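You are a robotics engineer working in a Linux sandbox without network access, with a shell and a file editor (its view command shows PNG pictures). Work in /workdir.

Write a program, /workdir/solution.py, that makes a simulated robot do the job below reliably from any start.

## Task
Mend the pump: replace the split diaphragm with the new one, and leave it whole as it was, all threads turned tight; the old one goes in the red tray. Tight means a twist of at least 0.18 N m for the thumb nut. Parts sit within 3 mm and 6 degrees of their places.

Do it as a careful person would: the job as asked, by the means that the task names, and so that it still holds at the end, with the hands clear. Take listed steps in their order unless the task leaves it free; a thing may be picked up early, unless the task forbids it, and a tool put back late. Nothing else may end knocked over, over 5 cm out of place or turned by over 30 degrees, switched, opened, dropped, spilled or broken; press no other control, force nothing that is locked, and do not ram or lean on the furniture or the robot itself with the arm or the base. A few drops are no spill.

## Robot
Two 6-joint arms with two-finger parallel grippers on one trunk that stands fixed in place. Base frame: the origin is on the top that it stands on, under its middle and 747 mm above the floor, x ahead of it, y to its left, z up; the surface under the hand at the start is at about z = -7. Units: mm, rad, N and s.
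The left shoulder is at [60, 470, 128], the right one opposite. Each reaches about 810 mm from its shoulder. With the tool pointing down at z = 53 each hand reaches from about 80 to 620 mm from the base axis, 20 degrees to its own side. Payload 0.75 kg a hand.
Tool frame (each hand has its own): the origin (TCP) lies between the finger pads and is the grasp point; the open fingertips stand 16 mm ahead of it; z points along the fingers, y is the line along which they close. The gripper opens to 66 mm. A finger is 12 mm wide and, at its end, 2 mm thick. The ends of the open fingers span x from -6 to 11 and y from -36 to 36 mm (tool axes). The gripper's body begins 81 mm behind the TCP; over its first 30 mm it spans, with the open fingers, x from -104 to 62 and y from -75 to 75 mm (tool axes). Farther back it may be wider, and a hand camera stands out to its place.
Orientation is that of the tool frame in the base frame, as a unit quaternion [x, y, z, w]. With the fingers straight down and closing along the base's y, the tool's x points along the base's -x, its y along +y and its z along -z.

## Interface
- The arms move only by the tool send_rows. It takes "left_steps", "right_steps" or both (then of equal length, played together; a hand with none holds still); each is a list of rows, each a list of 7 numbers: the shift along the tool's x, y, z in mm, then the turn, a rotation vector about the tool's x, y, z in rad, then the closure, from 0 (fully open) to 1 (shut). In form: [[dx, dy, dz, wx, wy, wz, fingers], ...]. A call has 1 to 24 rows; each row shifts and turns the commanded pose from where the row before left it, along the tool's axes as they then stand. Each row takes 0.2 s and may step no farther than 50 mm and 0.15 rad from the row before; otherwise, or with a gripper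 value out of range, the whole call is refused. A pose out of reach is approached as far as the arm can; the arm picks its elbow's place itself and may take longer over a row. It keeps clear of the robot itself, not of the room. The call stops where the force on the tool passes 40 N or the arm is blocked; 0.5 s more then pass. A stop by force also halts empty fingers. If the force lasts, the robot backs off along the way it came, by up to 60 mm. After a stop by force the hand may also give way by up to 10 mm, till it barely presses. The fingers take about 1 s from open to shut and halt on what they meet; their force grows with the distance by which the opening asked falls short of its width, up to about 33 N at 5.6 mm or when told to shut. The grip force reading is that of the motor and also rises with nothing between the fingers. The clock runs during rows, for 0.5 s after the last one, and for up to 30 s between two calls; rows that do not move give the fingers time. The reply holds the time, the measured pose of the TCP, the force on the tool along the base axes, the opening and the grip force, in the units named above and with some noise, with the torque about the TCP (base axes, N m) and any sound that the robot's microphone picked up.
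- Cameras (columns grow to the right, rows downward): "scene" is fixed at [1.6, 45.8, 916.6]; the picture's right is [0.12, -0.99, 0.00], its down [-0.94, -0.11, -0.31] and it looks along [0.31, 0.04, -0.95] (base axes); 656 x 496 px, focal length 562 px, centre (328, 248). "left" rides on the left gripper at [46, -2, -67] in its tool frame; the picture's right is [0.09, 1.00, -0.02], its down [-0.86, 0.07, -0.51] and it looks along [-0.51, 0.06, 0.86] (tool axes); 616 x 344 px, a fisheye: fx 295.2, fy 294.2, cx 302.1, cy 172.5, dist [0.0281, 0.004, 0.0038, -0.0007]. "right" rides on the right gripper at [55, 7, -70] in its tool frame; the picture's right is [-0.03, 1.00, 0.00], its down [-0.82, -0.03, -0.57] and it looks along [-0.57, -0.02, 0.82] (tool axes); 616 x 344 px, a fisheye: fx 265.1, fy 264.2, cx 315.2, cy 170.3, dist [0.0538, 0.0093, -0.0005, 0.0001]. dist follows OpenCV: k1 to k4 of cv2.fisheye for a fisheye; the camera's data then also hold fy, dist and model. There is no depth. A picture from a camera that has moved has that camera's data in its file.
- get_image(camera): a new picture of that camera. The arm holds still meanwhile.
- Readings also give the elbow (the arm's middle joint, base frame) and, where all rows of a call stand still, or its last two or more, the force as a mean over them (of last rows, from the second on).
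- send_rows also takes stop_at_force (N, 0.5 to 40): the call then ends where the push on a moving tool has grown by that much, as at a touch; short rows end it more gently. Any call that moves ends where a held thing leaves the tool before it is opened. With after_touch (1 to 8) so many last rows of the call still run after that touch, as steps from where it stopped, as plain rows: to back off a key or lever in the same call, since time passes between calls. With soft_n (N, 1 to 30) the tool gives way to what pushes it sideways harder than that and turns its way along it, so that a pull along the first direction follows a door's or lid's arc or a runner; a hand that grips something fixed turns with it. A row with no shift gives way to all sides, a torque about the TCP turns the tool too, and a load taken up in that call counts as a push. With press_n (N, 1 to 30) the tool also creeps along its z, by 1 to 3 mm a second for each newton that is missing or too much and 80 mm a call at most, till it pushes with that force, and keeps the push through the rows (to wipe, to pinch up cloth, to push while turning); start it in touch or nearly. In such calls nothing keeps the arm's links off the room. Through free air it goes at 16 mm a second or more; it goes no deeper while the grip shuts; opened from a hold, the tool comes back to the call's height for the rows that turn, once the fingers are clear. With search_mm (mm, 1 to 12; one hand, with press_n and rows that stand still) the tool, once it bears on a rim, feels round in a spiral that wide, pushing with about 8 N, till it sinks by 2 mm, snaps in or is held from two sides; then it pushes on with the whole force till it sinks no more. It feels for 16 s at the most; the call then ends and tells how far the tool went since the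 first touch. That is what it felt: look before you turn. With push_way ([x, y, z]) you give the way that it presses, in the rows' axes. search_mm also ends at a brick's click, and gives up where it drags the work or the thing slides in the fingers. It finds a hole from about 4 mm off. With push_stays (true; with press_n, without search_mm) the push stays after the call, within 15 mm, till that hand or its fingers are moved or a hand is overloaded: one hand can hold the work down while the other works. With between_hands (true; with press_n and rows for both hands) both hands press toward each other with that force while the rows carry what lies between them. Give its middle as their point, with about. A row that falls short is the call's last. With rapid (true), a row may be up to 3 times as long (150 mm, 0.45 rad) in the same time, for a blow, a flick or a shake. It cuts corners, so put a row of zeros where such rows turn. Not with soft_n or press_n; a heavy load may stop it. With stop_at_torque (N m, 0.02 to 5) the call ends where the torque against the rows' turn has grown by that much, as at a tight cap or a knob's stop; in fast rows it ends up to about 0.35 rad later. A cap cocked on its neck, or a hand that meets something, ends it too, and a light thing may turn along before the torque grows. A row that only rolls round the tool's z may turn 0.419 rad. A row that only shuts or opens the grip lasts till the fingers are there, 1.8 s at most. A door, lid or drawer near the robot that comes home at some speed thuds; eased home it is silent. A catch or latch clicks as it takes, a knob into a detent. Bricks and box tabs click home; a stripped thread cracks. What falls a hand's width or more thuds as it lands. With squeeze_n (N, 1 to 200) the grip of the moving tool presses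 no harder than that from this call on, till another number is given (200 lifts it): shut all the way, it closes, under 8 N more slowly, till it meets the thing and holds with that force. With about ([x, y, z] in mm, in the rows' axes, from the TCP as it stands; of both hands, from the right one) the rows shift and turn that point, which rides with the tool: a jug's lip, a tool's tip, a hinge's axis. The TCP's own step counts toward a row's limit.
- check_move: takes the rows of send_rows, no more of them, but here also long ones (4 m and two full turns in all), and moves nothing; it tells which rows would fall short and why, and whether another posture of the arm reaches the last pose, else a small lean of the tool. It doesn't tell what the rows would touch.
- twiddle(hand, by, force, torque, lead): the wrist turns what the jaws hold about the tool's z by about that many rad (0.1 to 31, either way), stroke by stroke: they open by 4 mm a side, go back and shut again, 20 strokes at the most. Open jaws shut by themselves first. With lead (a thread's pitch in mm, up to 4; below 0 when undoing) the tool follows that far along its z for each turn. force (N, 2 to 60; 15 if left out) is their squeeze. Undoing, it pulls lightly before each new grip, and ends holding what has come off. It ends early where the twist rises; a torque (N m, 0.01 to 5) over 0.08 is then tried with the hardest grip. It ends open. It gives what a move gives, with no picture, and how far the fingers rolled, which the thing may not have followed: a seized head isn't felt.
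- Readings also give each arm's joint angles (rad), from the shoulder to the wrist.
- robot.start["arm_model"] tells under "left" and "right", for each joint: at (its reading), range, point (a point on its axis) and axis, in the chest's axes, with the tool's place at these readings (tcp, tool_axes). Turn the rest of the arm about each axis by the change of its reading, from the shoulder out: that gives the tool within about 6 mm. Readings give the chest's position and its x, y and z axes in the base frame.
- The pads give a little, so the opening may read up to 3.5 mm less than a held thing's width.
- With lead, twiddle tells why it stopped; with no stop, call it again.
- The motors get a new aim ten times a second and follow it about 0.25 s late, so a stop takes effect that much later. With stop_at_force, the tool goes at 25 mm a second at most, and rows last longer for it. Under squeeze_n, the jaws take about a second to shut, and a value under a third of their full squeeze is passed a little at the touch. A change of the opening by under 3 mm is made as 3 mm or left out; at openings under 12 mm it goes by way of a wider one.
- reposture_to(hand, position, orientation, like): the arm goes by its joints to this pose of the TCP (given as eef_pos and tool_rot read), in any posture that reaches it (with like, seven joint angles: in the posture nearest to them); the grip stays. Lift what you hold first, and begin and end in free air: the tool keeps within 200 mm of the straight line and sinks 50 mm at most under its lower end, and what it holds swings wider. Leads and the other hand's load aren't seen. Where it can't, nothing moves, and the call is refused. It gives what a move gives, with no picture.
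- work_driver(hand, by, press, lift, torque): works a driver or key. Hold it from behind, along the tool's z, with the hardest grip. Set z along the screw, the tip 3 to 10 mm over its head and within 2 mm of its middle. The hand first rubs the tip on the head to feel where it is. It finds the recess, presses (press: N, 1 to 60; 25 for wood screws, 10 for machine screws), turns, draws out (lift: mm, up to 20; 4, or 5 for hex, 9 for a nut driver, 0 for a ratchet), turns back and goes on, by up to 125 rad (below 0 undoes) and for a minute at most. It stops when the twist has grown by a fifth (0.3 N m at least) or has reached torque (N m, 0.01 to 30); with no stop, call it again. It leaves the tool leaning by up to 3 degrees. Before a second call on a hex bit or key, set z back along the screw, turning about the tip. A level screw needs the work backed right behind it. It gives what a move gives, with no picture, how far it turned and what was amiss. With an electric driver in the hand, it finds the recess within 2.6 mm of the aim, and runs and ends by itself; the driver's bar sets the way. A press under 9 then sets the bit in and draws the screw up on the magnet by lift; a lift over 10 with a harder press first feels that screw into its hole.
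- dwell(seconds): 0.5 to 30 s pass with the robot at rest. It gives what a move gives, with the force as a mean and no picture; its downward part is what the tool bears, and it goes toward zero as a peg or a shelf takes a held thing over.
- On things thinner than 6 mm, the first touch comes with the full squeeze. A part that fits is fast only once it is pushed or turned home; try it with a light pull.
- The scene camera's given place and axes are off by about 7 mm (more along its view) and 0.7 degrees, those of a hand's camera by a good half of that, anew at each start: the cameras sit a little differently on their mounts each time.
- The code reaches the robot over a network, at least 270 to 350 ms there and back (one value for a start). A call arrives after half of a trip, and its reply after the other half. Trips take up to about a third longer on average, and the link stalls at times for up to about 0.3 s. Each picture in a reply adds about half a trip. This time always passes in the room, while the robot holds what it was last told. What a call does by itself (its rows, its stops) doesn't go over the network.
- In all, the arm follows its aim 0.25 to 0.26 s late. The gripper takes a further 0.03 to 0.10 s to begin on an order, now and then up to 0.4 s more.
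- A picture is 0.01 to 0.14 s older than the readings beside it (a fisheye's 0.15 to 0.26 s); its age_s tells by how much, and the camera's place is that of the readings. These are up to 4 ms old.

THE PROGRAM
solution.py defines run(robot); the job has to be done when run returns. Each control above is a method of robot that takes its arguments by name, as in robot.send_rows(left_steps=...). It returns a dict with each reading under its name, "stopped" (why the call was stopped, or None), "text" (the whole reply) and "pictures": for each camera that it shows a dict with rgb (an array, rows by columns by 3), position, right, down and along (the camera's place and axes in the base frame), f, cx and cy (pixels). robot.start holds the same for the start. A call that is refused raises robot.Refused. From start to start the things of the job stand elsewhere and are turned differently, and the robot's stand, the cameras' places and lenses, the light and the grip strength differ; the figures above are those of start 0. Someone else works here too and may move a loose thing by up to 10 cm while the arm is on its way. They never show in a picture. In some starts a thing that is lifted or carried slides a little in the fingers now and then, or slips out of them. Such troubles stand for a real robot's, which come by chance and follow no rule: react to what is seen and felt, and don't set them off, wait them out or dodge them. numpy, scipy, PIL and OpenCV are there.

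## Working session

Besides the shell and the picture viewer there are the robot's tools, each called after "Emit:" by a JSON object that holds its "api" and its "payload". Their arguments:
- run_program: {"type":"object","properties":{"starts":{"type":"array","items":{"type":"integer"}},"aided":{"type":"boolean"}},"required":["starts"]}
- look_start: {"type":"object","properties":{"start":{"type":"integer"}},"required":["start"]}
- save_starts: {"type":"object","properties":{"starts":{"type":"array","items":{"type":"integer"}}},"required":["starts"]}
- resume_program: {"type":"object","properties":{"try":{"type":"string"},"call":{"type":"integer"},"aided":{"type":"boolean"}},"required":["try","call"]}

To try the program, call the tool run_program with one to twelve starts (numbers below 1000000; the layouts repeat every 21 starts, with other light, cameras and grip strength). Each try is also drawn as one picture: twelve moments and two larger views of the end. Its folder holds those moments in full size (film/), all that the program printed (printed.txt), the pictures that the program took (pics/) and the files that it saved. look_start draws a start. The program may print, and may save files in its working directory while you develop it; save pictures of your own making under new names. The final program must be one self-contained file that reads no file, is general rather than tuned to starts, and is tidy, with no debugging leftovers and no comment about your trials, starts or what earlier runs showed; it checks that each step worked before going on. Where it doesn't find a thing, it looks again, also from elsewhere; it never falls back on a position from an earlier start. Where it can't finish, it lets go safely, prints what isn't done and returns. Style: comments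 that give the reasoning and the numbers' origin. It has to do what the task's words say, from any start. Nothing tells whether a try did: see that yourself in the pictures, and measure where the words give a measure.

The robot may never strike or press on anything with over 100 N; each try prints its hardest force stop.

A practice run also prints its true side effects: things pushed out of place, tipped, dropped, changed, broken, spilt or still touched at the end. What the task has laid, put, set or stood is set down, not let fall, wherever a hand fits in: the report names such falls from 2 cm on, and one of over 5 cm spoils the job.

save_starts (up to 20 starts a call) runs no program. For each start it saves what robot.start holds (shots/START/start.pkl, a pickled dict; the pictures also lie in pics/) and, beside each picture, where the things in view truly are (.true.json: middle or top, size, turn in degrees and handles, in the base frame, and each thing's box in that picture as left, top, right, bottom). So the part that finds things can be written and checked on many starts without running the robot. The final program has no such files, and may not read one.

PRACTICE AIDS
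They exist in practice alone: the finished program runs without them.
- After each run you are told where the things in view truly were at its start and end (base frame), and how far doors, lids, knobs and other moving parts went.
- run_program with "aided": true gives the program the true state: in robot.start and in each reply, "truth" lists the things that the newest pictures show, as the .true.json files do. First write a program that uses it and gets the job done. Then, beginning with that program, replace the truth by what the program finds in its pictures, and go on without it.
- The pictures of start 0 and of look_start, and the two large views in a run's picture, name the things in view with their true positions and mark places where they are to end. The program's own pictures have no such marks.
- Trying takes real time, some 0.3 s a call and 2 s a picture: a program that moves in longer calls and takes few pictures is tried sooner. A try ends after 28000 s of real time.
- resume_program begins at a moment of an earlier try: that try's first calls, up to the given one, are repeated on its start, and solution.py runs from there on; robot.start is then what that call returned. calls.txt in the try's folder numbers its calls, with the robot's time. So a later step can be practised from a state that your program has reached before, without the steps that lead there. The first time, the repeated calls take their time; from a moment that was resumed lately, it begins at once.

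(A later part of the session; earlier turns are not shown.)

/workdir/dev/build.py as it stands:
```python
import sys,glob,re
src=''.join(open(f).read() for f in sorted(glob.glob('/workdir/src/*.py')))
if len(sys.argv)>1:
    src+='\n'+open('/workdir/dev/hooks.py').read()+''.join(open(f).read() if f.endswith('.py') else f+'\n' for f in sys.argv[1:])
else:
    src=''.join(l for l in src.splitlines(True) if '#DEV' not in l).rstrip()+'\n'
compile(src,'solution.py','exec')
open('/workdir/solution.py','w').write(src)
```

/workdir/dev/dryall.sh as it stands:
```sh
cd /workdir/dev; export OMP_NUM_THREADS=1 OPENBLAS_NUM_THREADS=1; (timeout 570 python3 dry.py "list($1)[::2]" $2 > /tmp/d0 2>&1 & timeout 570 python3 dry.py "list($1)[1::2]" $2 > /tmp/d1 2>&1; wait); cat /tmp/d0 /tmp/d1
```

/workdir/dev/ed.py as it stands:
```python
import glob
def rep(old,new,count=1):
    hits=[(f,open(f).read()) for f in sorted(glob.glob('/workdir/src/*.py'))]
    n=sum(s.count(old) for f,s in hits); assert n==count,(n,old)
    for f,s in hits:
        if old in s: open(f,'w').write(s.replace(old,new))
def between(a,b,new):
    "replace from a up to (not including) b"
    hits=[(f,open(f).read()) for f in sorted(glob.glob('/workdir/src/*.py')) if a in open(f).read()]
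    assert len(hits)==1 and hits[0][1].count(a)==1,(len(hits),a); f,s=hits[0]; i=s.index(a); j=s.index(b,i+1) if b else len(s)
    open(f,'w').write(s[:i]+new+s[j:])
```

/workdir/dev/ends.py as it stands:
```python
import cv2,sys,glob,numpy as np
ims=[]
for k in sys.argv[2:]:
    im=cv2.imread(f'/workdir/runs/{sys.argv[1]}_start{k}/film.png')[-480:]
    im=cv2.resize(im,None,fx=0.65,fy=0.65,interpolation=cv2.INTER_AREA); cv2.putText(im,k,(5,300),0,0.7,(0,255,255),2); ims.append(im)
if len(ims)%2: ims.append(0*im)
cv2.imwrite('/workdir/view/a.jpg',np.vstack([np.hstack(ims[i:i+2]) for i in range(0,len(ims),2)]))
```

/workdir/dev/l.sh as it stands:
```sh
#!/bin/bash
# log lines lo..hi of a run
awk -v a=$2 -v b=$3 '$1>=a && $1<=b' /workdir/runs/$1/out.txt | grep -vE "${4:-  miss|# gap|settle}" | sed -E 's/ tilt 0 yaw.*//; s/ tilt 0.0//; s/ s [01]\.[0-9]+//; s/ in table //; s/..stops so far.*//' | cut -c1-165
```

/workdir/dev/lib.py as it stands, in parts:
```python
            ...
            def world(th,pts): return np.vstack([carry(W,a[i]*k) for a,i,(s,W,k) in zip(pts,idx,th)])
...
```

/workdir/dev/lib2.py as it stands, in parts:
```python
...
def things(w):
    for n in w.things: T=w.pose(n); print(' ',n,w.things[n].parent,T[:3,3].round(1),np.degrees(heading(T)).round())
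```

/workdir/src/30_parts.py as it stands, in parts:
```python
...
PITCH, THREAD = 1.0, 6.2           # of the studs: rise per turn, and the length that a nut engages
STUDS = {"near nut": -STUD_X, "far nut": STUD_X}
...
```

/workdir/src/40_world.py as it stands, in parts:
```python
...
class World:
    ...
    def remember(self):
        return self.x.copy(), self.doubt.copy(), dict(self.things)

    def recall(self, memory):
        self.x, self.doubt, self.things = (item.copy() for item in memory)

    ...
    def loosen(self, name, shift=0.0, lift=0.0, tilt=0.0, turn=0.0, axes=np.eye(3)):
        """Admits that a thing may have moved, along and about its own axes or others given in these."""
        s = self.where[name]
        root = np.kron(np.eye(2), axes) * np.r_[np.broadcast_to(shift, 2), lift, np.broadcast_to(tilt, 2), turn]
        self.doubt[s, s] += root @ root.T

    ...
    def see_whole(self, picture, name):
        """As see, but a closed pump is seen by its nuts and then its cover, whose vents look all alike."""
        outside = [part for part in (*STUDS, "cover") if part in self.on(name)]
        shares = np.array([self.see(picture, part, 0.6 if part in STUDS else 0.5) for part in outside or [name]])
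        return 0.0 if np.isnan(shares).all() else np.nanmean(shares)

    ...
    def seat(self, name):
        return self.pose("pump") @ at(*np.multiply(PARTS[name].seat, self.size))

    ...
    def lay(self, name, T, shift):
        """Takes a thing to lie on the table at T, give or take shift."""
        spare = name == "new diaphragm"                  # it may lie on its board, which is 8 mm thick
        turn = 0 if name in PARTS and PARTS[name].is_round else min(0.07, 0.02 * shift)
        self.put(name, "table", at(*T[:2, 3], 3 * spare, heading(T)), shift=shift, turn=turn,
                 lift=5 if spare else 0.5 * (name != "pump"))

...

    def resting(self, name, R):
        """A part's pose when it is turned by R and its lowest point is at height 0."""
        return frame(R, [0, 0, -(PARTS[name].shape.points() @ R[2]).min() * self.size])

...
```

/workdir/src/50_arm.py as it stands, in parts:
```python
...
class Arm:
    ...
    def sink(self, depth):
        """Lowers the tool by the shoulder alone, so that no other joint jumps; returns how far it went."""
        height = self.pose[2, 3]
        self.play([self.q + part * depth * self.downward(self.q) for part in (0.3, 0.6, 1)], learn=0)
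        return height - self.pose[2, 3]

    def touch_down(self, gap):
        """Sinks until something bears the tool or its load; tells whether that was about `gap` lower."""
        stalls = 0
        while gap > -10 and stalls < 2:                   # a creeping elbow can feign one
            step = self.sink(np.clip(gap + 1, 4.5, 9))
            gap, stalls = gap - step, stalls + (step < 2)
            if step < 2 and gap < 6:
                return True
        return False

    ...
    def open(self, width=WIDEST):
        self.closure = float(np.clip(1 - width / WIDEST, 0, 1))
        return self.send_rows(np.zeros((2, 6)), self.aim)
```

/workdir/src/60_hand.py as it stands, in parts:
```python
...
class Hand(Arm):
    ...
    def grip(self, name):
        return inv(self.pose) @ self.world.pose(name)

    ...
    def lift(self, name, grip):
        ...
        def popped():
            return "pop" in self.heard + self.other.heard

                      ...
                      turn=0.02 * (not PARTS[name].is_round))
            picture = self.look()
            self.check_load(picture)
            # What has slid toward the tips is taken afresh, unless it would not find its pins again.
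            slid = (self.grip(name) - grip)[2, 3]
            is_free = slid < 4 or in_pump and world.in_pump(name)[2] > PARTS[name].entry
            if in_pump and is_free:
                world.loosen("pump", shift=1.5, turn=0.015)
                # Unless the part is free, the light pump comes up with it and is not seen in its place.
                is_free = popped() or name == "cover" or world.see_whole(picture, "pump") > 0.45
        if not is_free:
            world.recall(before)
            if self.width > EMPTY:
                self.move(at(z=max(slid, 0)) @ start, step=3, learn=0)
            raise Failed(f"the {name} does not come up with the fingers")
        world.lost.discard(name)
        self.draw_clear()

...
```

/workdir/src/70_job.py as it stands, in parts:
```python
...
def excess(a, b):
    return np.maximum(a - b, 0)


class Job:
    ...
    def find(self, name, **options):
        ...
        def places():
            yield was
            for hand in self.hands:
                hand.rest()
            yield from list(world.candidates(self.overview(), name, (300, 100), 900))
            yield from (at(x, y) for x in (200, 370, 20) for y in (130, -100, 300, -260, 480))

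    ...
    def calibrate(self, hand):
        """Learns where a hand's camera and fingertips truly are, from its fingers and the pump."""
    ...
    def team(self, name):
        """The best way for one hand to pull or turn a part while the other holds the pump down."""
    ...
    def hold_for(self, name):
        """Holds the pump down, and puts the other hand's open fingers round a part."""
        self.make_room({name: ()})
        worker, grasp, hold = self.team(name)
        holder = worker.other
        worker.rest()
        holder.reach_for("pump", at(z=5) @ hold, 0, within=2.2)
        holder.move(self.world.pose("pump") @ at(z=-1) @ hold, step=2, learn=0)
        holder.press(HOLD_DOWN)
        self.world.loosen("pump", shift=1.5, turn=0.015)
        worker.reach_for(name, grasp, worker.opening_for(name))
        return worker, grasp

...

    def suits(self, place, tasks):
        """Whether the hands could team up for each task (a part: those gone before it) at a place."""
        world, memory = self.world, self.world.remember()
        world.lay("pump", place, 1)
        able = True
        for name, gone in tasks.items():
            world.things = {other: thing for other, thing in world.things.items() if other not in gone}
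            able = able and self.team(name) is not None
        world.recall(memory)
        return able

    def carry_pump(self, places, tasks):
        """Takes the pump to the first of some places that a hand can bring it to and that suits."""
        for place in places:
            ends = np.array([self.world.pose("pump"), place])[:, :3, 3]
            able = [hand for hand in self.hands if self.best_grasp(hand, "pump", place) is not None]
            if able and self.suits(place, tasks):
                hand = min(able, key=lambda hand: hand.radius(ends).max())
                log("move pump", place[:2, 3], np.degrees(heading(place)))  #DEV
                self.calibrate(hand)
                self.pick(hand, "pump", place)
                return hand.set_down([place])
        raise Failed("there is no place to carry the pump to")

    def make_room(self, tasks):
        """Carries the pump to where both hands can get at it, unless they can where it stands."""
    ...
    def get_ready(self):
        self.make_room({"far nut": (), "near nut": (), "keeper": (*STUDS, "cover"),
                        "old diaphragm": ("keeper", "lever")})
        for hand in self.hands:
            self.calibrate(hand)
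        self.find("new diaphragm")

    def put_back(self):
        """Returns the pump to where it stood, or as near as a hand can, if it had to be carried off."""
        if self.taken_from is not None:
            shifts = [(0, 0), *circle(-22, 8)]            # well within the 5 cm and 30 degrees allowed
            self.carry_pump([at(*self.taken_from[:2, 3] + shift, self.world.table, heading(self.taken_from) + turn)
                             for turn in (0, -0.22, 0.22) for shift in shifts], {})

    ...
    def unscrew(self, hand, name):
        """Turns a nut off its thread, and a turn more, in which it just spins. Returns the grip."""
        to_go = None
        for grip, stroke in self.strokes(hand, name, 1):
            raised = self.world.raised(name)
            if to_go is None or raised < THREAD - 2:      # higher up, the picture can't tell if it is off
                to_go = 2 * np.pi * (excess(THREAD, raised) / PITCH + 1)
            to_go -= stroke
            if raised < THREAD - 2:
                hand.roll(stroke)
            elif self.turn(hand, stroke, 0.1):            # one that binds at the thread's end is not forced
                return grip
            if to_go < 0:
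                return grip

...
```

```bash
cd /workdir && cat > /tmp/e.py <<'E'
exec(open('dev/ed.py').read())
between('''                # Unless the part is free, the light pump''','''        if not is_free:''','''                is_free = popped() or name == "cover" or world.has_stayed_down(picture, name)
''')
rep('''    def resting(self, name, R):''','''    def has_stayed_down(self, picture, name):
        """Whether the pump stands as before now that a part is lifted. It is so light that a part
        that is not free takes it along, by 7 mm or more at that part's seat."""
        before, height = self.remember(), self.seat(name)[2, 3]
        self.loosen("pump", shift=2, lift=5, tilt=0.05, turn=0.02)
        self.see_whole(picture, "pump")
        risen = self.seat(name)[2, 3] - height
        self.recall(before)
        return risen < 4 and self.see_whole(picture, "pump") > 0.45

    def resting(self, name, R):''')
rep('''"""Turns a nut off its thread, and a turn more, in which it just spins. Returns the grip."""''','''"""Turns a nut off its thread, and on by the 1.5 mm that its height may be misjudged. Returns the grip."""''')
rep("to_go = 2 * np.pi * (excess(THREAD, raised) / PITCH + 1)","to_go = 2 * np.pi * (excess(THREAD, raised) + 1.5) / PITCH")
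E
python3 /tmp/e.py; bash dev/l.sh 066_start700 356 395 "miss\| see \|views" | cut -c1-200; bash dev/l.sh 066_start700 358 362 "xxx" | cut -c1-200
```

```text
356 806.8s r go<rest 24 [ 258.3 -578.6  236.2] F [ 6.8 -2.5  3.8] Mz -0.06 w 65.5   
357 808.0s r go<rest 2 [ 258.  -578.5  236.7] F [ 5.1 -2.5  4.9] Mz 0.05 w 65.5   
357       miss [-1.7  1.4  6.9] dq [-10.9 -21.7  -5.4  14.3   6.   -9. ] bias [-0.1 14.2 -2.9  5.3 -7.4 -1.4] q [-0.54, -0.44, 1.97, 0.1, 1.59, 0.02]
358 810.7s l go<set_down 9 [ 283.3 -101.9  113.8] F [ 3.3 -5.6  3.6] Mz -0.07 w 4.4   
358       miss [-0.3 -3.8 12.4] dq [  4.6   9.4 -57.7  -6.   30.8  12. ] bias [ -2.8   4.3  20.    3.6 -18.5  -7.2] q [1.1, 0.87, 0.61, 0.31, 1.42, 1.92]
359    see old diaphragm 1.49 |u| 0.6 at [ 281.1 -109.1   86.8] yaw 48.9 tilt 5.7 in left [-2.4  0.  27.6] 
360 814.4s l move<set_down 11 [ 286.8 -100.7   34.2] F [  7.7 -15.3   0.4] Mz -0.09 w 4.4   
360       miss [ 2.9 -3.   3.5] dq [ -1.8   5.6 -21.4  -0.9   0.4  -2.1] bias [ -1.7   1.   32.9   4.2 -18.8  -6. ] q [1.1, 0.99, 0.65, 0.31, 1.35, 1.89]
361 816.2s l sink<touch_down 5 [ 287.2 -101.2   33.7] F [-9.3 17.7 -2.3] Mz 0.02 w 4.4   
361       miss [ 1.  -1.7  8.1] dq [ -0.2 -10.3  -5.5  -0.1   1.1  -2. ] bias [ -1.7   1.   32.9   4.2 -18.8  -6. ] q [1.1, 0.99, 0.65, 0.31, 1.35, 1.89]
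362 818.0s l sink<touch_down 5 [ 287.6 -102.2   34.7] F [-4.   8.  -0.2] Mz -0.03 w 4.4   
362       miss [ 1.  -2.2  9.1] dq [  0.2 -12.9  -3.4   0.1  -2.2  -2. ] bias [ -1.7   1.   32.9   4.2 -18.8  -6. ] q [1.1, 0.99, 0.64, 0.31, 1.35, 1.89]
362 # FAILED the old diaphragm does not come down on the table
363 819.6s l move<draw_clear 4 [ 288.3 -103.2   59.4] F [-5.   8.9 -4.3] Mz 0.1 w 4.4   
363       miss [ 0.7 -0.9 11.9] dq [ -1.2 -20.1   1.9   2.8   0.2  -6.5] bias [ -1.   13.   31.7   1.5 -18.9  -2.1] q [1.1, 0.97, 0.61, 0.31, 1.39, 1.89]
365 825.7s l go<set_down 22 [107.  185.   58.5] F [-0.4  1.1  0.7] Mz 0.01 w 4.4   
365       miss [ 0.1  4.1 -1. ] dq [  2.  -15.7  23.   -7.5 -17.3  -4. ] bias [-2.2 22.4 17.9  6.  -8.5  0.3] q [1.35, 0.12, 2.05, 0.12, 1.22, 0.24]
366    see old diaphragm 1.49 |u| 0.8 at [104.6 189.3  31.1] yaw -60.5 tilt 0.8 in left [-2.5  0.1 27.7] 
366 # place [104.  186.   -4.4] 0.0
367 828.6s l move<set_down 6 [107.4 184.   26.8] F [0.5 4.3 1.6] Mz -0.03 w 4.4   
367       miss [0.6 3.  0. ] dq [ -0.4 -11.4  15.1  -5.6 -10.    8.5] bias [-2.  29.2  8.9  9.3 -2.5 -4.8] q [1.35, 0.19, 2.09, 0.12, 1.12, 0.24]
368 830.4s l sink<touch_down 5 [107.4 185.5  22.6] F [1.5 1.4 0.5] Mz 0.04 w 4.4   
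368       miss [ 0.4 -0.1  0.6] dq [ 0.  -2.6  0.4 -2.  -0.7  2. ] bias [-2.  29.2  8.9  9.3 -2.5 -4.8] q [1.35, 0.2, 2.09, 0.12, 1.12, 0.24]
369 832.2s l sink<touch_down 5 [107.3 185.8  21.3] F [ 1.4 -1.  11.7] Mz -0.01 w 4.4   
369       miss [ 0.3 -1.3  3.1] dq [  0.7 -10.6  -0.2  -0.8  -0.6   0. ] bias [-2.  29.2  8.9  9.3 -2.5 -4.8] q [1.35, 0.21, 2.09, 0.12, 1.12, 0.24]
369 # ground -1.49
370 834.1s l press<set_down 5 [107.4 185.8  21.4] F [-0.9  4.   1.6] Mz 0.02 w 4.4   
371 835.5s l open<set_down 2 [107.2 185.7  21.4] F [-0.1  0.1 -1.1] Mz -0.04 w 21.4   
372 837.8s l move<back_off 7 [112.6 173.8  62.6] F [-1.5  1.1 -3.2] Mz 0.02 w 21.4   
372       miss [-1.   0.1 -1.7] dq [ 5.1  6.1 -0.9 -3.   0.5  4.7] bias [-5.  25.6  9.4 11.2 -2.8 -7.7] q [1.35, 0.16, 1.98, 0.11, 1.27, 0.25]
373    see old diaphragm 0.62 |u| 1.5 at [103.  192.4  -4.4] yaw -59.6 
374 840.1s l open<looks_at 2 [113.  173.5  62.6] F [-0.7  3.4 -3.5] Mz 0.01 w 65.6   
375 843.0s l go<views 10 [ 87.8 237.8 106.9] F [ 1.2 -5.9  0.8] Mz -0.04 w 65.6   
375       miss [-0.1  0.2 -2.5] dq [  8.    1.6   8.8 -12.2 -13.5  11.1] bias [ -9.8  24.6   4.1  18.5   5.3 -14.3] q [1.49, -0.54, 2.51, -0.01, 0.84, 0.46]
377 846.7s l go<views 12 [ 55.9 191.7 107.5] F [ 3.   6.  -3.1] Mz -0.04 w 65.6   
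377       miss [ 1.5  2.  -1.6] dq [-0.1  5.4  2.  -4.5  8.   4.8] bias [ -9.7  21.4   2.9  21.2   0.5 -17.2] q [1.8, -0.1, 2.14, -0.27, 1.22, 1.66]
379 852.0s l go<views 20 [103.4 138.  119.3] F [-0.9  6.5 -2.7] Mz -0.02 w 65.6   
379       miss [-1.9 -0.3  2.1] dq [-1.5 -4.  -2.1 12.1  3.6 -9.7] bias [ -8.8  23.8   4.2  14.   -1.7 -11.4] q [1.43, 0.17, 1.75, 0.05, 1.49, 2.73]
380 # search 0.8 [ 99.  198.4] -59.63
380    see old diaphragm 1.21 |u| 2.3 at [104.9 191.8  -4.2] yaw -59.6 tilt 0.4 
380    see old diaphragm 1.14 |u| 1.8 at [105.2 190.8  -5.1] yaw -59.6 tilt 0.3 
380    see old diaphragm 1.19 |u| 1.1 at [105.2 190.9  -5.3] yaw -59.6 tilt 0.5 
380    see old diaphragm 1.21 |u| 0.3 at [105.2 190.9  -5.3] yaw -59.5 tilt 0.6 
380 # examine old diaphragm 0.0 1.18
380    see old diaphragm 0.71 |u| 0.4 at [ 94.7 195.8   9.2] yaw 118.7 tilt 90.4 
380    see old diaphragm 0.72 |u| 0.9 at [104.4 194.    9.1] yaw -143.6 tilt 89.8 
380    see old diaphragm 0.74 |u| 0.2 at [104.4 193.9   9. ] yaw -143.4 tilt 89.8 
380    see old diaphragm 0.71 |u| 0.6 at [102.5 202.3  12.1] yaw -26.7 tilt 134.9 
380    see old diaphragm 0.87 |u| 0.9 at [ 98.6 200.7  12.3] yaw 39.8 tilt 135.0 
380    see old diaphragm 0.89 |u| 0.3 at [ 98.6 200.7  12.4] yaw 40.3 tilt 134.9 
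380    see old diaphragm 0.77 |u| 1.2 at [ 98.2 199.6  12.1] yaw 49.3 tilt 134.7 
380    see old diaphragm 0.76 |u| 0.3 at [ 98.2 199.6  12.1] yaw 48.4 tilt 134.5 
380    see old diaphragm 0.86 |u| 0.5 at [ 97.1 199.   12.1] yaw 88.5 tilt 135.2 
380    see old diaphragm 0.87 |u| 0.2 at [ 97.2 199.   12.1] yaw 88.3 tilt 135.5 
380 # search 0.76 [ 97.  204.4] -59.63
381 861.3s l go<rest 24 [260.8 579.8 221.9] F [4.  2.4 1.6] Mz 0.05 w 65.6   
381       miss [ 0.9  0.3 -8. ] dq [-45.5  26.2   8.3  54.2   2.9 -52.2] bias [11.2  8.1 -0.8 -6.  -3.4  8.6] q [-0.58, -0.41, 2.0, 0.08, 1.56, -0.11]
382 865.3s r go<views 15 [ 261.7 -132.7  138.5] F [-5.  -8.1 -3. ] Mz -0.03 w 65.5   
382       miss [-1.1 -2.7 -6.9] dq [  6.6   6.3  13.9 -16.8  -5.7  12.5] bias [-4.   6.2 -8.3 10.1  3.4 -7.5] q [1.0, 0.1, 1.76, 0.07, 1.21, 0.04]
383 # search 0.9 [ 284. -102.] -86.0
384 868.2s r open<reach_for 2 [ 261.7 -132.7  138.5] F [-4.  -6.8 -3.4] Mz 0.02 w 21.9   
385 871.4s r go<reach_for 11 [126.  160.3  80.9] F [-0.1 -1.4  1.8] Mz 0.07 w 21.9   
385       miss [ 3.2 -1.  -4.7] dq [ -3.5  14.5 -16.5  -9.2  16.1  -2.1] bias [-1.8 -2.5  1.6 15.6 -6.2 -6.3] q [1.34, 0.86, 0.77, 0.4, 1.2, -0.77]
386    see old diaphragm 1.27 |u| 1.9 at [105.2 190.8  -5.5] yaw -59.5 tilt 0.7 
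387 873.9s r move<reach_for 6 [113.8 179.2  33.8] F [ 3.2 11.4  1.1] Mz 0.04 w 21.9   
387       miss [ 2.  -0.3 -8.5] dq [-2.8 14.9 -2.7 -0.6 -3.6  0.5] bias [ -0.2 -11.4   3.1  15.9  -4.1  -6.6] q [1.36, 0.98, 0.71, 0.41, 1.13, -0.76]
388    see old diaphragm 1.36 |u| 1.8 at [105.2 190.8  -5.7] yaw -59.5 tilt 0.3 
389 876.3s r move<reach_for 5 [108.4 187.8  20.7] F [2.4 9.  2.9] Mz 0.08 w 21.9   
389       miss [ 1.6 -0.3 -1.8] dq [-1.9  1.4  2.4 -1.6 -2.6 -3.9] bias [  1.  -12.3   1.7  16.9  -2.5  -4.3] q [1.38, 1.04, 0.63, 0.4, 1.14, -0.74]
389 # gap [-1.6  0.3  1.8]
390 878.8s r home_in<settle 8 [108.7 187.   18.3] F [ 4.1 14.4  1.7] Mz 0.05 w 22.0   
390       miss [ 1.9 -1.1 -4.2] dq [-2.9  2.9  6.8 -0.3 -4.  -3.9] bias [  2.2 -13.4  -1.   17.   -0.9  -1.7] q [1.38, 1.05, 0.63, 0.4, 1.14, -0.74]
390 # gap [-1.9  1.2  4.2]
391 881.2s r home_in<settle 8 [106.7 187.3  21.8] F [2.2 8.3 2.2] Mz 0.06 w 21.9   
391       miss [-0.1 -0.8 -0.7] dq [-0.1 -4.2 10.2  1.3 -4.7  0.1] bias [  2.2 -11.8  -5.1  16.5  -0.   -1.8] q [1.38, 1.04, 0.64, 0.4, 1.14, -0.74]
391 # gap [0.1 0.8 0.7]
391 # gap [0.1 0.8 0.7]
392 882.8s r open<pinch 2 [106.7 187.8  20.6] F [ 1.5 10.9  1. ] Mz -0.01 w 0.0   
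392 # FAILED the fingers have missed the old diaphragm
393 885.3s r move<back_off 8 [117.7 164.3  75.4] F [ 3.3 20.3  1.1] Mz 0.08 w 0.0   
393       miss [-2.3 -0.4  1. ] dq [ 3.6 -6.9 10.   0.4 -5.3 -3.5] bias [  0.1  -7.6 -11.1  16.3   3.1   0.3] q [1.35, 0.86, 0.8, 0.41, 1.15, -0.77]
394 891.0s r go<rest 24 [ 259.9 -576.6  236.6] F [ 6.6 -3.7  3.8] Mz -0.03 w 0.0   
395 892.2s r go<rest 2 [ 258.9 -577.9  236.7] F [ 2.9 -2.3  1.6] Mz -0.01 w 0.0   
395       miss [-0.8  2.1  7. ] dq [ -9.7 -19.4  -7.1  18.1   6.4  -9.3] bias [ 5.9  4.  -6.9  5.5 -0.7  5.9] q [-0.54, -0.43, 1.97, 0.11, 1.59, 0.02]
358 810.7s l go<set_down 9 [ 283.3 -101.9  113.8] F [ 3.3 -5.6  3.6] Mz -0.07 w 4.4   
358       miss [-0.3 -3.8 12.4] dq [  4.6   9.4 -57.7  -6.   30.8  12. ] bias [ -2.8   4.3  20.    3.6 -18.5  -7.2] q [1.1, 0.87, 0.61, 0.31, 1.42, 1.92]
359    see old diaphragm 1.49 |u| 0.6 at [ 281.1 -109.1   86.8] yaw 48.9 tilt 5.7 in left [-2.4  0.  27.6] 
360 814.4s l move<set_down 11 [ 286.8 -100.7   34.2] F [  7.7 -15.3   0.4] Mz -0.09 w 4.4   
360       miss [ 2.9 -3.   3.5] dq [ -1.8   5.6 -21.4  -0.9   0.4  -2.1] bias [ -1.7   1.   32.9   4.2 -18.8  -6. ] q [1.1, 0.99, 0.65, 0.31, 1.35, 1.89]
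361 816.2s l sink<touch_down 5 [ 287.2 -101.2   33.7] F [-9.3 17.7 -2.3] Mz 0.02 w 4.4   
361       miss [ 1.  -1.7  8.1] dq [ -0.2 -10.3  -5.5  -0.1   1.1  -2. ] bias [ -1.7   1.   32.9   4.2 -18.8  -6. ] q [1.1, 0.99, 0.65, 0.31, 1.35, 1.89]
362 818.0s l sink<touch_down 5 [ 287.6 -102.2   34.7] F [-4.   8.  -0.2] Mz -0.03 w 4.4   
362       miss [ 1.  -2.2  9.1] dq [  0.2 -12.9  -3.4   0.1  -2.2  -2. ] bias [ -1.7   1.   32.9   4.2 -18.8  -6. ] q [1.1, 0.99, 0.64, 0.31, 1.35, 1.89]
362 # FAILED the old diaphragm does not come down on the table
```

```bash
cd /workdir && python3 - <<'E'
exec(open('dev/ed.py').read())
rep('''        while gap > -10 and stalls < 2:                   # a creeping elbow can feign one
            step = self.sink(np.clip(gap + 1, 4.5, 9))''','''        while gap > -10 and stalls < 2:                   # far out, friction alone can stall the shoulder
            step = self.sink(np.clip(gap + 1, 4.5, 9) + 7 * stalls)''')
E
bash dev/l.sh 066_start695 226 240 "miss\| see \|views" | cut -c1-220; echo; bash dev/l.sh 066_start703 272 282 "miss\| see \|views" | cut -c1-220; echo; grep -n "STEP\|probe\|sunk\|move pump\|FAILED" runs/066_start698/out.txt | cut -c1-150; python3 dev/ends.py 066 695 699
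```

```text
226 516.0s r open<pinch 2 [240.6 -26.9  76.6] F [2.  3.6 2.2] Mz 0.01 w 23.2 hold 19.2  
227 521.4s r roll<turn 23 [240.7 -26.4  76.5] F [4.1 9.  7.6] Mz -0.02 w 23.2 hold 19.0  
228 523.9s r move<lift 8 [239.2 -27.7  92.5] F [-0.1 -2.8 -4.3] Mz 0.0 w 23.2 hold 20.0  
228       miss [-1.5 -1.3 -0.1] dq [ 3.2 -4.1  6.9 -3.5 -0.1  5.9] bias [ 1.6 -4.8 -8.4 25.3  1.2 -7.9] q [1.19, 0.46, 1.37, 0.02, 1.26, -2.71]
229    see far nut 1.00 |u| 0.3 at [239.1 -27.6  74. ] yaw -138.7 tilt 0.2 in right [ 0.   0.  18.3] 
229    see cover 0.98 |u| 0.9 at [232.5  40.1   4.9] yaw -83.0 in pump [ 0.  0. 12.] 
230 526.0s r move<draw_clear 3 [236.9 -27.6  96.3] F [ 4.1  6.8 -2.2] Mz 0.03 w 23.2 hold 19.8  
230       miss [-2.1 -0.   1.5] dq [ 3.3 -4.9  2.9  1.7  0.8  2.2] bias [ -0.4  -1.8 -10.1  24.3   0.7 -10.2] q [1.19, 0.45, 1.37, 0.02, 1.27, -2.71]
231 527.8s l press<back_off 5 [243.5 107.2  65.5] F [ 3.6 -2.2  0. ] Mz -0.18 w 0.0   
232 530.3s l move<back_off 8 [258.2 147.8 106.4] F [ 1.4 -1.2 -4.4] Mz 0.21 w 0.0   
232       miss [ 0.3 -0.3 -0.6] dq [-1.   4.3 -2.2  1.6  2.7 -2.6] bias [ -0.1  17.8   7.9  -2.9 -10.7   1.2] q [0.62, 0.05, 2.17, 1.03, 1.0, 1.2]
234 537.0s r go<set_down 24 [ 206.5 -136.6  102.8] F [0.4 0.3 0.3] Mz 0.01 w 0.0  stopped in row 24 (right hand): the held thing left the tool; the commanded pose is
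234 # FAILED the far nut slipped out of the fingers
235 539.5s l move<back_off 8 [272.8 188.4 147.2] F [ 0.3 -2.5 -4.2] Mz 0.17 w 0.0   
235       miss [ 0.1 -0.3 -0.7] dq [ 0.7  0.9  1.7  1.9 -3.6  0.2] bias [-0.4  9.5 -1.  -1.1  2.2 -0.1] q [0.48, -0.06, 2.13, 0.93, 1.17, 1.26]
236 541.9s r move<back_off 8 [ 205.5 -139.6  162.8] F [-0.6 -0.1 -3.1] Mz -0.04 w 0.0   
236       miss [-0.7 -1.8 -0. ] dq [ 0.4 -5.   6.  -1.5  0.9  0.4] bias [-0.3 13.  -3.6  0.9 -0.5 -0.3] q [1.16, 0.01, 1.78, 0.03, 1.29, 0.06]
237 545.6s l go<rest 14 [259.1 582.3 228. ] F [4.6 1.6 0.2] Mz 0.01 w 0.0   
237       miss [-0.8  2.2 -1.8] dq [-31.4  10.9  -1.6  24.9   6.1 -33.8] bias [ 18.8   3.5   1.  -14.9  -3.6  20. ] q [-0.53, -0.39, 1.96, 0.04, 1.63, -0.04]
238 547.6s r open<looks_at 2 [ 205.5 -139.6  162.9] F [ 0.2  0.5 -3.7] Mz 0.04 w 65.4   
239 549.7s r go<views 6 [ 200.7 -174.9  122.3] F [2.4 8.1 2.2] Mz -0.01 w 65.4   
239       miss [0.5 2.7 6.4] dq [ -2.2 -13.2  -4.3  10.6  -6.3  -8.3] bias [ 1.3 17.9  2.6 -6.3  3.8  5. ] q [1.12, -0.24, 2.23, 0.05, 0.78, -0.09]

272    see cover 0.98 |u| 1.0 at [233.  130.    6.2] yaw -94.3 in pump [ 0.  0. 12.] 
273 596.9s l move<reach_for 7 [232.9 126.5  76.6] F [ 0.9 -3.2  3.6] Mz -0.01 w 66.0   
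273       miss [ 0.1 -1.   1.4] dq [ 0.9  1.7 -7.5  0.1  7.4 -4. ] bias [ 1.5 11.3  6.6  2.1 -7.2 -2.8] q [1.11, 0.21, 1.82, -0.01, 1.11, -0.54]
274    see cover 0.98 |u| 1.2 at [233.1 130.2   6.3] yaw -94.3 in pump [ 0.  0. 12.] 
275 599.5s l move<reach_for 6 [233.9 128.1  54.3] F [ 1.2 -2.   3. ] Mz 0.02 w 66.0   
275       miss [0.9 0.4 1. ] dq [-0.8 -3.6  1.7 -4.1 -1.9  7.4] bias [ 1.9 13.5  5.6  4.6 -6.1 -7.3] q [1.1, 0.24, 1.86, -0.01, 1.03, -0.53]
275 # gap [-1.  -0.4 -1. ]
276 601.1s l open<pinch 2 [234.2 127.8  54.3] F [ 0.  -0.4  0.5] Mz 0.01 w 53.8   
277 603.6s l move<lift 8 [233.7 128.9  69.5] F [-0.7  3.8 -5.2] Mz -0.01 w 53.8   
277       miss [-0.4  1.1 -0.8] dq [ 0.4  0.5  2.2 -1.6  2.3 -1. ] bias [ 1.9 13.5  5.6  4.6 -6.1 -7.3] q [1.1, 0.21, 1.84, -0.02, 1.08, -0.53]
278    see cover 1.00 |u| 1.4 at [234.5 132.3  21.6] yaw -94.4 tilt 0.6 in left [ 3.3 -0.1 48. ] 
279 606.4s l move<draw_clear 9 [234.8 129.5 103.2] F [ 0.2  0.8 -0.2] Mz -0.03 w 0.0  stopped in row 5 (left hand): the held thing left the tool; the commanded pose 
279 # FAILED the cover slipped out of the fingers
280 608.8s l move<back_off 8 [233.4 130.9 162.7] F [ 0.   0.  -3.7] Mz 0.03 w 0.0   
280       miss [-1.   1.4 -0.5] dq [-0.6 -5.5  9.   2.6 -4.2 -0.3] bias [ 0.4 13.3 -5.4 -1.6  2.5  0.2] q [1.1, 0.1, 1.66, -0.01, 1.37, -0.53]
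281 610.8s l open<looks_at 2 [233.2 130.8 162.7] F [ 1.   0.  -2.3] Mz 0.02 w 66.0   
282 612.5s l go<views 4 [239.8 139.3 109.6] F [ 0.9 -0.7  3.1] Mz -0.02 w 66.0   
282       miss [0.7 0.1 0.9] dq [-1.2  0.9 -4.5 -1.1  5.8  3.1] bias [ 1.1 12.8 -2.7 -0.9 -0.9 -1.7] q [1.04, 0.1, 1.85, 0.07, 1.12, -0.48]

1:0 ## STEP 0 find the things t 0 cpu 0
53:24 ## STEP 1 get both hands to the pump t 52.4 cpu 14
137:53 ## STEP 2 take the near nut off t 139.4 cpu 29
440:227 ## STEP 3 take the far nut off t 442.2 cpu 39
442:228 # move pump [218.  48.] -45.0
517:255 # FAILED the pump is not where it was
912:408 ## STEP 4 take the cover off t 834.5 cpu 78
947:429 ## STEP 5 look into the pump t 873.3 cpu 79
957:432 ## STEP 6 take the keeper out t 877.4 cpu 79
1022:465 ## STEP 7 take the lever out t 948.1 cpu 87
1062:487 ## STEP 8 take the old diaphragm out t 991.3 cpu 88
1105:508 ## STEP 9 put the old diaphragm in the tray t 1048.4 cpu 103
1130:523 ## STEP 10 fit the new diaphragm t 1081.4 cpu 105
1178:544 # probe (0, 0) [-9.6  1.  29.8]
1181:545 # sunk [-9.2 -0.3 -2.9]
1189:551 ## STEP 11 fit the lever t 1139.7 cpu 106
1240:573 # probe (0, 0) [-8.9  0.5 55.1]
1243:574 # sunk [-8.5 -0.7 -4.7]
1253:579 ## STEP 12 fit the keeper t 1193.5 cpu 106
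1294:598 # probe (0, 0) [-46.1   0.7  54.6]
1297:599 # sunk [-44.9  -0.4  -2.3]
1328:618 ## STEP 13 fit the cover t 1265.9 cpu 110
1385:649 # probe (0, 0) [-0.   0.3 27.4]
1388:650 # sunk [ 0.8 -0.8 -4.8]
1398:655 ## STEP 14 screw the near nut tight t 1331.9 cpu 112
1441:678 # probe (0, 0) [-68.2  -0.1  74.3]
1444:679 # sunk [-68.   -0.8  -4.9]
1651:797 ## STEP 15 screw the far nut tight t 1622.5 cpu 119
1720:827 # probe (0, 0) [67.9  1.3 74.9]
1726:831 # sunk [72.   1.1 -0.7]
1739:836 # probe [0.9 0. ] [68.6  0.8 73.9]
1745:840 # sunk [68.8 -1.3 -2.5]
1771:849 # probe [0.3 0.9] [67.8  1.  74.3]
1777:853 # sunk [71.5  2.8 -0.7]
1793:859 # probe [-0.7  0.5] [67.2  1.1 74. ]
1799:863 # sunk [71.1  2.2 -0.8]
1825:872 # probe [-0.7 -0.5] [66.8  0.4 73.5]
1831:876 # sunk [69.2 -2.2 -3. ]
2027:976 ## STEP 16 put the pump back t 2009.6 cpu 130
2028:976 # move pump [345.4  88.6] -88.0
```

View /workdir/view/a.jpg

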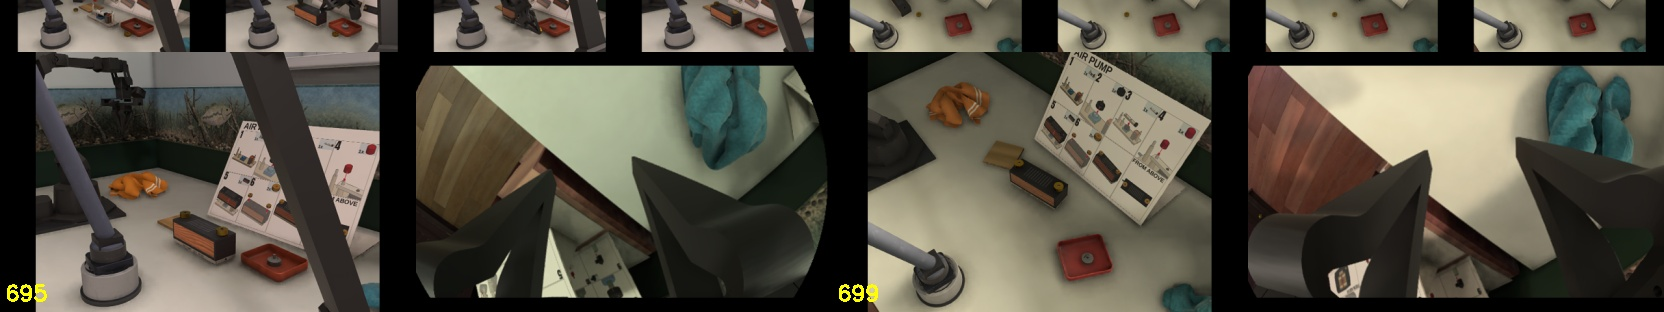

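```bash
cd /workdir; grep -n "7 \* stalls\|has_stayed_down" src/*.py | cut -c1-120; bash dev/l.sh 066_start698 818 840 "# gap\|home_in" | cut -c1-175 | grep -v "miss" | head -50; bash dev/l.sh 066_start698 872 878 "miss" | cut -c1-175
```

```text
src/40_world.py:327:    def has_stayed_down(self, picture, name):
src/50_arm.py:288:            step = self.sink(np.clip(gap + 1, 4.5, 9) + 7 * stalls)
src/60_hand.py:226:                is_free = popped() or name == "cover" or world.has_stayed_down(picture, name)
818 1672.9s l go<come_over 1 [104.6 115.3 100.3] F [-0.3  8.1 -3.4] Mz 0.0 w 21.9   
819    see far nut 1.00 |u| 0.3 at [104.8 115.1  81.2] yaw 63.8 tilt 0.7 in left [ 0.   0.1 18.9] 
819    see near nut 0.89 |u| 0.5 at [212.7  59.1  56.4] yaw 153.5 in pump [-67.4   0.1  60.8] 
819    see cover 0.95 |u| 1.2 at [157.   86.8  10.8] yaw 153.1 in pump [-0.8  0.2 12. ] 
820 1675.1s l move<insert 4 [100.6 114.4  94.5] F [ 1.4 -4.2  2.2] Mz -0.03 w 21.9   
821 1677.6s l home_in<line_up 8 [100.  114.2  89.9] F [ 0.2  2.7 -0.2] Mz -0.01 w 21.9   
821 # gap [-0.5  1.2 -1.7]
822 1680.0s l home_in<line_up 8 [100.  115.   88.1] F [-0.6 -4.2  2.5] Mz -0.05 w 21.9   
822 # gap [-0.5  0.3  0.1]
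823    see far nut 1.00 |u| 0.2 at [ 99.8 114.9  69.2] yaw 63.3 tilt 0.6 in left [ 0.   0.1 18.9] 
823    see near nut 0.90 |u| 0.3 at [212.7  59.1  56.3] yaw 153.5 in pump [-67.4   0.1  60.7] 
823    see cover 0.88 |u| 0.7 at [157.   86.8  10.8] yaw 153.1 in pump [-0.8  0.2 12. ] 
823 # gap [-0.5  0.3  0.1]
824 1683.0s l home_in<line_up 8 [ 99.5 116.2  88.9] F [-0.2  2.7  0.6] Mz 0.01 w 21.9   
824 # gap [-0.1 -0.9 -0.7]
825 1685.4s l home_in<line_up 8 [100.5 115.1  88.5] F [ 1.  -2.   2.2] Mz 0.03 w 21.9   
825 # gap [-1.   0.1 -0.3]
826 1687.9s l home_in<line_up 8 [ 99.3 114.7  88.5] F [-0.5 -0.4  2.2] Mz 0.01 w 21.9   
826 # gap [ 0.2  0.5 -0.3]
827    see far nut 0.95 |u| 0.2 at [ 99.  114.2  69.4] yaw 63.5 tilt 0.5 in left [ 0.   0.1 18.9] 
827    see near nut 0.94 |u| 0.7 at [212.7  59.1  56.2] yaw 153.5 in pump [-67.4   0.2  60.6] 
827    see cover 0.87 |u| 1.2 at [157.   86.8  10.8] yaw 153.1 in pump [-0.8  0.2 12. ] 
827 # gap [ 0.2  0.5 -0.3]
827 # probe (0, 0) [67.9  1.3 74.9]
828 1690.2s l sink<insert 5 [ 98.9 114.9  85.3] F [-0.8  4.7  6. ] Mz -0.01 w 21.9   
829 1692.1s l press<insert 5 [ 98.9 114.9  85.3] F [ 1.1 -2.7  7.6] Mz -0.01 w 21.9   
830 1695.5s l roll<insert 13 [ 95.4 116.1  85.1] F [-1.3 -5.1 12.5] Mz 0.04 w 21.6   
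831 1697.3s l press<insert 5 [ 95.5 116.1  85.1] F [-0.4  3.4 -0.3] Mz 0.0 w 21.6   
831 # sunk [72.   1.1 -0.7]
832 1699.2s l sink<insert 5 [ 95.6 115.1  92.5] F [ 0.9 -5.  -1.6] Mz 0.03 w 21.6   
833 1704.8s l move<insert 24 [ 99.  116.   92.7] F [-0.3  4.1  0.1] Mz -0.01 w 21.6   
834 1705.8s l move<insert 1 [ 99.  115.9  92.7] F [-0.9  2.7 -1.9] Mz -0.01 w 21.6   
835 1708.2s l home_in<line_up 8 [ 98.7 115.3  87.4] F [ 0.6  1.5 -0.8] Mz 0.03 w 21.6   
835 # gap [-0.   0.3  0.8]
836    see far nut 1.00 |u| 1.2 at [ 98.7 115.2  68.6] yaw 63.7 tilt 0.5 in left [-0.1  0.1 18.8] 
836    see near nut 0.87 |u| 0.2 at [212.8  59.1  56.2] yaw 153.6 in pump [-67.4   0.1  60.6] 
836    see cover 0.84 |u| 0.7 at [157.1  86.8  10.8] yaw 153.1 in pump [-0.8  0.2 12. ] 
836 # gap [-0.   0.2  0.7]
836 # probe [0.9 0. ] [68.6  0.8 73.9]
837 1710.6s l sink<insert 5 [ 98.6 115.7  84.6] F [0.1 5.6 4.5] Mz 0.04 w 21.6   
838 1712.5s l press<insert 5 [ 98.6 115.8  84.4] F [ 0.9 -3.1  4.6] Mz 0.03 w 21.6   
839 1715.9s l roll<insert 13 [ 99.1 117.   83.4] F [0.8 0.  2.7] Mz 0.01 w 21.6   
840 1717.7s l press<insert 5 [ 99.1 117.   83.3] F [ 0.8 -3.8  1.2] Mz 0.02 w 21.6   
840 # sunk [68.8 -1.3 -2.5]
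872    see far nut 1.00 |u| 0.3 at [100.3 114.7  68.2] yaw 63.8 tilt 0.5 in left [-0.1  0.1 18.5] 
872    see near nut 0.88 |u| 0.5 at [212.9  59.   56.1] yaw 153.7 in pump [-67.4   0.1  60.5] 
872    see cover 0.86 |u| 0.8 at [157.1  86.7  10.7] yaw 153.2 in pump [-0.8  0.2 12. ] 
872 # gap [-0.1  0.5  0.8]
872 # probe [-0.7 -0.5] [66.8  0.4 73.5]
873 1790.1s l sink<insert 5 [ 99.9 114.9  84.7] F [0.  2.7 9. ] Mz 0.0 w 21.6   
874 1792.0s l press<insert 5 [ 99.9 114.9  84.7] F [-0.4 -3.  10.4] Mz -0.01 w 21.6   
875 1795.4s l roll<insert 13 [ 99.4 116.8  82.8] F [0.1 2.3 1.2] Mz -0.01 w 21.6   
876 1797.2s l press<insert 5 [ 99.2 117.6  82.5] F [-1.2  2.6 -2.4] Mz 0.01 w 21.6   
876 # sunk [69.2 -2.2 -3. ]
877 1799.0s l press<let_go 5 [ 99.2 117.6  82.5] F [ 0.8 -2.5 -0.1] Mz 0.05 w 21.6   
878 1800.5s l open<let_go 2 [ 99.4 117.6  82.5] F [-0.5 -0.3 -0.7] Mz 0.01 w 39.6   
```

```bash
cd /workdir && cat > /tmp/e.py <<'E'
exec(open('dev/ed.py').read())
between('''    def suits(self, place, tasks):''','''    def carry_pump(''','''    def suits(self, place, tasks):
        """Whether the hands could team up at a place for each task: a part, and those that are off by then."""
        world, memory = self.world, self.world.remember()

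        def can_do(name, gone):
            world.lay("pump", place, 1)
            world.things = {other: thing for other, thing in world.things.items() if other not in gone}
            plan = self.team(name)
            world.recall(memory)
            return plan is not None

        return all(can_do(*task) for task in tasks)

''')
rep("self.make_room({name: ()})","self.make_room([(name, ())])")
between('''        self.make_room({"far nut": ()''','''        for hand in self.hands:
            self.calibrate(hand)''','''        outside = (*STUDS, "cover")
        self.make_room([*((name, gone) for name in STUDS for gone in ((), set(STUDS) - {name})),
                        ("keeper", outside), ("old diaphragm", (*outside, "keeper", "lever"))])
''')
rep("for shift in shifts], {})","for shift in shifts], [])")
E
python3 /tmp/e.py; bash dev/dryall.sh "range(14)" | cut -c1-200
```

```text
0 [220.  36.] -74 n:l51/2.6^5 f:r13/6.0^8 k:l27@0^5 o:l22@40^8 n:l36/2.9^5 f:r50/3.4^5 535 149 75s
2 [228.  40.] -82 n:l27/2.9^5 f:r43/5.8^8 k:l20@-21^5 o:r25@-33^8 n:l80/5.8^8 f:r54/3.4^5 560 147 76s
4 [330.  84.] -82 n:l45/2.9^3 f:r33/6.0^8 k:l27@-0^8 o:l30@45^8 n:l68/5.8^5 f:r76/3.9^5 548 143 60s
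6 [358.  62.] -82 n:l43/3.1^5 f:r35/5.8^8 k:l29@0^5 o:l28@43^8 n:l64/5.8^8 f:r37/3.7^5 568 152 62s
8 [336. 320.] -94 MOVE[200. 108.]-160 n:l41/3.9^5 f:r16/5.8^8 k:l24@0^8 o:r18@-31^5 n:l38/4.2^5 f:r26/3.7^5 MOVE[336. 320.]-94 595 164 66s
10 [232. 118.] -94 n:l40/3.4^5 f:r50/2.9^5 k:l27@-0^5 o:l26@41^8 n:l62/6.0^8 f:r46/2.9^5 530 143 58s
12 [282.  46.] -10 n:l40/3.1^3 f:l27/2.6^5 k:l28@-0^8 o:l29@46^5 n:l41/3.1^3 f:l26/2.6^5 541 144 71s
1 [202. 202.] -54 MOVE[212.  84.]-20 n:l49/3.7^5 f:l34/4.4^5 k:l24@-0^8 o:l23@42^8 n:l16/5.8^8 f:l31/4.2^5 MOVE[202. 202.]-54 580 162 75s
3 [272.  74.] -166 n:l38/4.7^5 f:r28/3.7^5 k:l34@0^5 o:l30@41^5 n:l50/4.7^5 f:r26/3.7^5 539 153 68s
5 [338.  92.] -90 n:l32/1.8^5 f:r51/3.1^5 k:l26@0^5 o:l31@40^5 n:l50/3.7^8 f:r26/3.1^5 556 151 60s
7 [278.  64.] -102 n:l47/3.4^5 f:r47/2.9^5 k:l26@0^8 o:l26@41^8 n:l68/5.8^8 f:r44/2.9^5 540 143 68s
9 [158.  74.] -78 n:l41/2.4^3 f:r30/6.0^8 k:l26@0^8 o:l26@46^8 n:l65/5.8^8 f:r67/3.4^5 542 145 68s
11 [370.  86.] -66 n:l32/2.6^3 f:l29/3.1^8 k:l28@-0^8 o:r26@-33^8 n:l64/5.8^8 f:l25/3.1^8 538 144 55s
13 [222. 114.] -78 n:l46/2.9^5 f:r17/5.8^8 k:l28@-0^5 o:r25@-32^8 n:l77/5.8^8 f:r26/3.4^5 541 143 60s
```

```bash
cd /workdir && bash dev/dryall.sh "[14,15,16,17,18,19,20,1,8,5]" 3 | cut -c1-200
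```

```text
14 [199. 149.] -27 n:l42/3.1^5 f:l26/4.7^8 k:l25@-0^5 o:r24@24^8 n:l65/5.8^8 f:l32/2.6^5 551 147 56s
16 [234.  45.] -77 n:l39/2.6^3 f:r18/6.0^8 k:l36@-0^5 o:l25@44^8 n:l58/6.0^8 f:r38/3.7^5 555 149 77s
18 [461. 475.] -148 MOVE[176.  42.]-75 n:l48/2.6^5 f:r26/5.8^8 k:l33@-0^5 o:r26@-33^8 n:l74/5.8^8 f:r48/3.4^5 MOVE[461. 475.]-148 594 159 96s
Traceback (most recent call last):
  File "/workdir/dev/dry.py", line 58, in <module>
    for k in eval(sys.argv[1]): go(k,int(sys.argv[2]) if len(sys.argv)>2 else 0)
                                ~~^^^^^^^^^^^^^^^^^^^^^^^^^^^^^^^^^^^^^^^^^^^^^^
  File "/workdir/dev/dry.py", line 40, in go
    job=setup(k); t=time.time(); out=[]; STAT.update(rows=0,pics=0)
  File "/workdir/dev/dry.py", line 7, in setup
    d=sorted(glob.glob(f'/workdir/runs/03[12]_start{k}'))[-1]; L=load(d+'/log.pkl'); r=R(); r.start=L[0][2]
      ~~~~~~~~~~~~~~~~~~~~~~~~~~~~~~~~~~~~~~~~~~~~~~~~~~~^^^^
IndexError: list index out of range
15 [364. -14.] -164 MOVE[206.  36.]-45 n:l42/3.1^5 f:r35/6.0^8 k:l25@-0^5 o:r23@43^8 n:l62/5.8^8 f:r42/4.2^5 MOVE[364. -14.]-164 587 156 77s
17 [268.  36.] -46 n:l28/3.1^3 f:r27/5.8^8 k:l22@0^5 o:r25@-34^8 n:l63/6.0^5 f:r45/4.2^5 541 145 85s
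19 [240. 213.] -94 MOVE[152.  36.]-75 n:l52/2.6^5 f:r26/5.8^8 k:l29@0^5 o:r25@-33^8 n:l72/5.8^8 f:r51/3.4^5 MOVE[240. 213.]-94 580 159 100s
1 [160. 232.] -63 MOVE[206.  84.]-20 n:l49/3.7^5 f:r39/5.8^8 k:l24@-0^8 o:l23@42^8 n:l16/5.8^8 f:r31/4.5^5 MOVE[160. 232.]-63 576 160 84s
5 [302. 117.] -77 MOVE[218.  48.]-45 n:l39/3.1^5 f:r35/3.9^5 k:l31@-0^5 o:l28@40^5 n:l61/5.8^8 f:r43/3.9^5 MOVE[302. 117.]-77 586 160 75s
```

```bash
cd /workdir && cp -r src bak/src_067; python3 dev/build.py "MAXFAIL=14"; df -h /workdir | tail -1
```

```text
/dev/vda        252G   15G   67G  18% /
```

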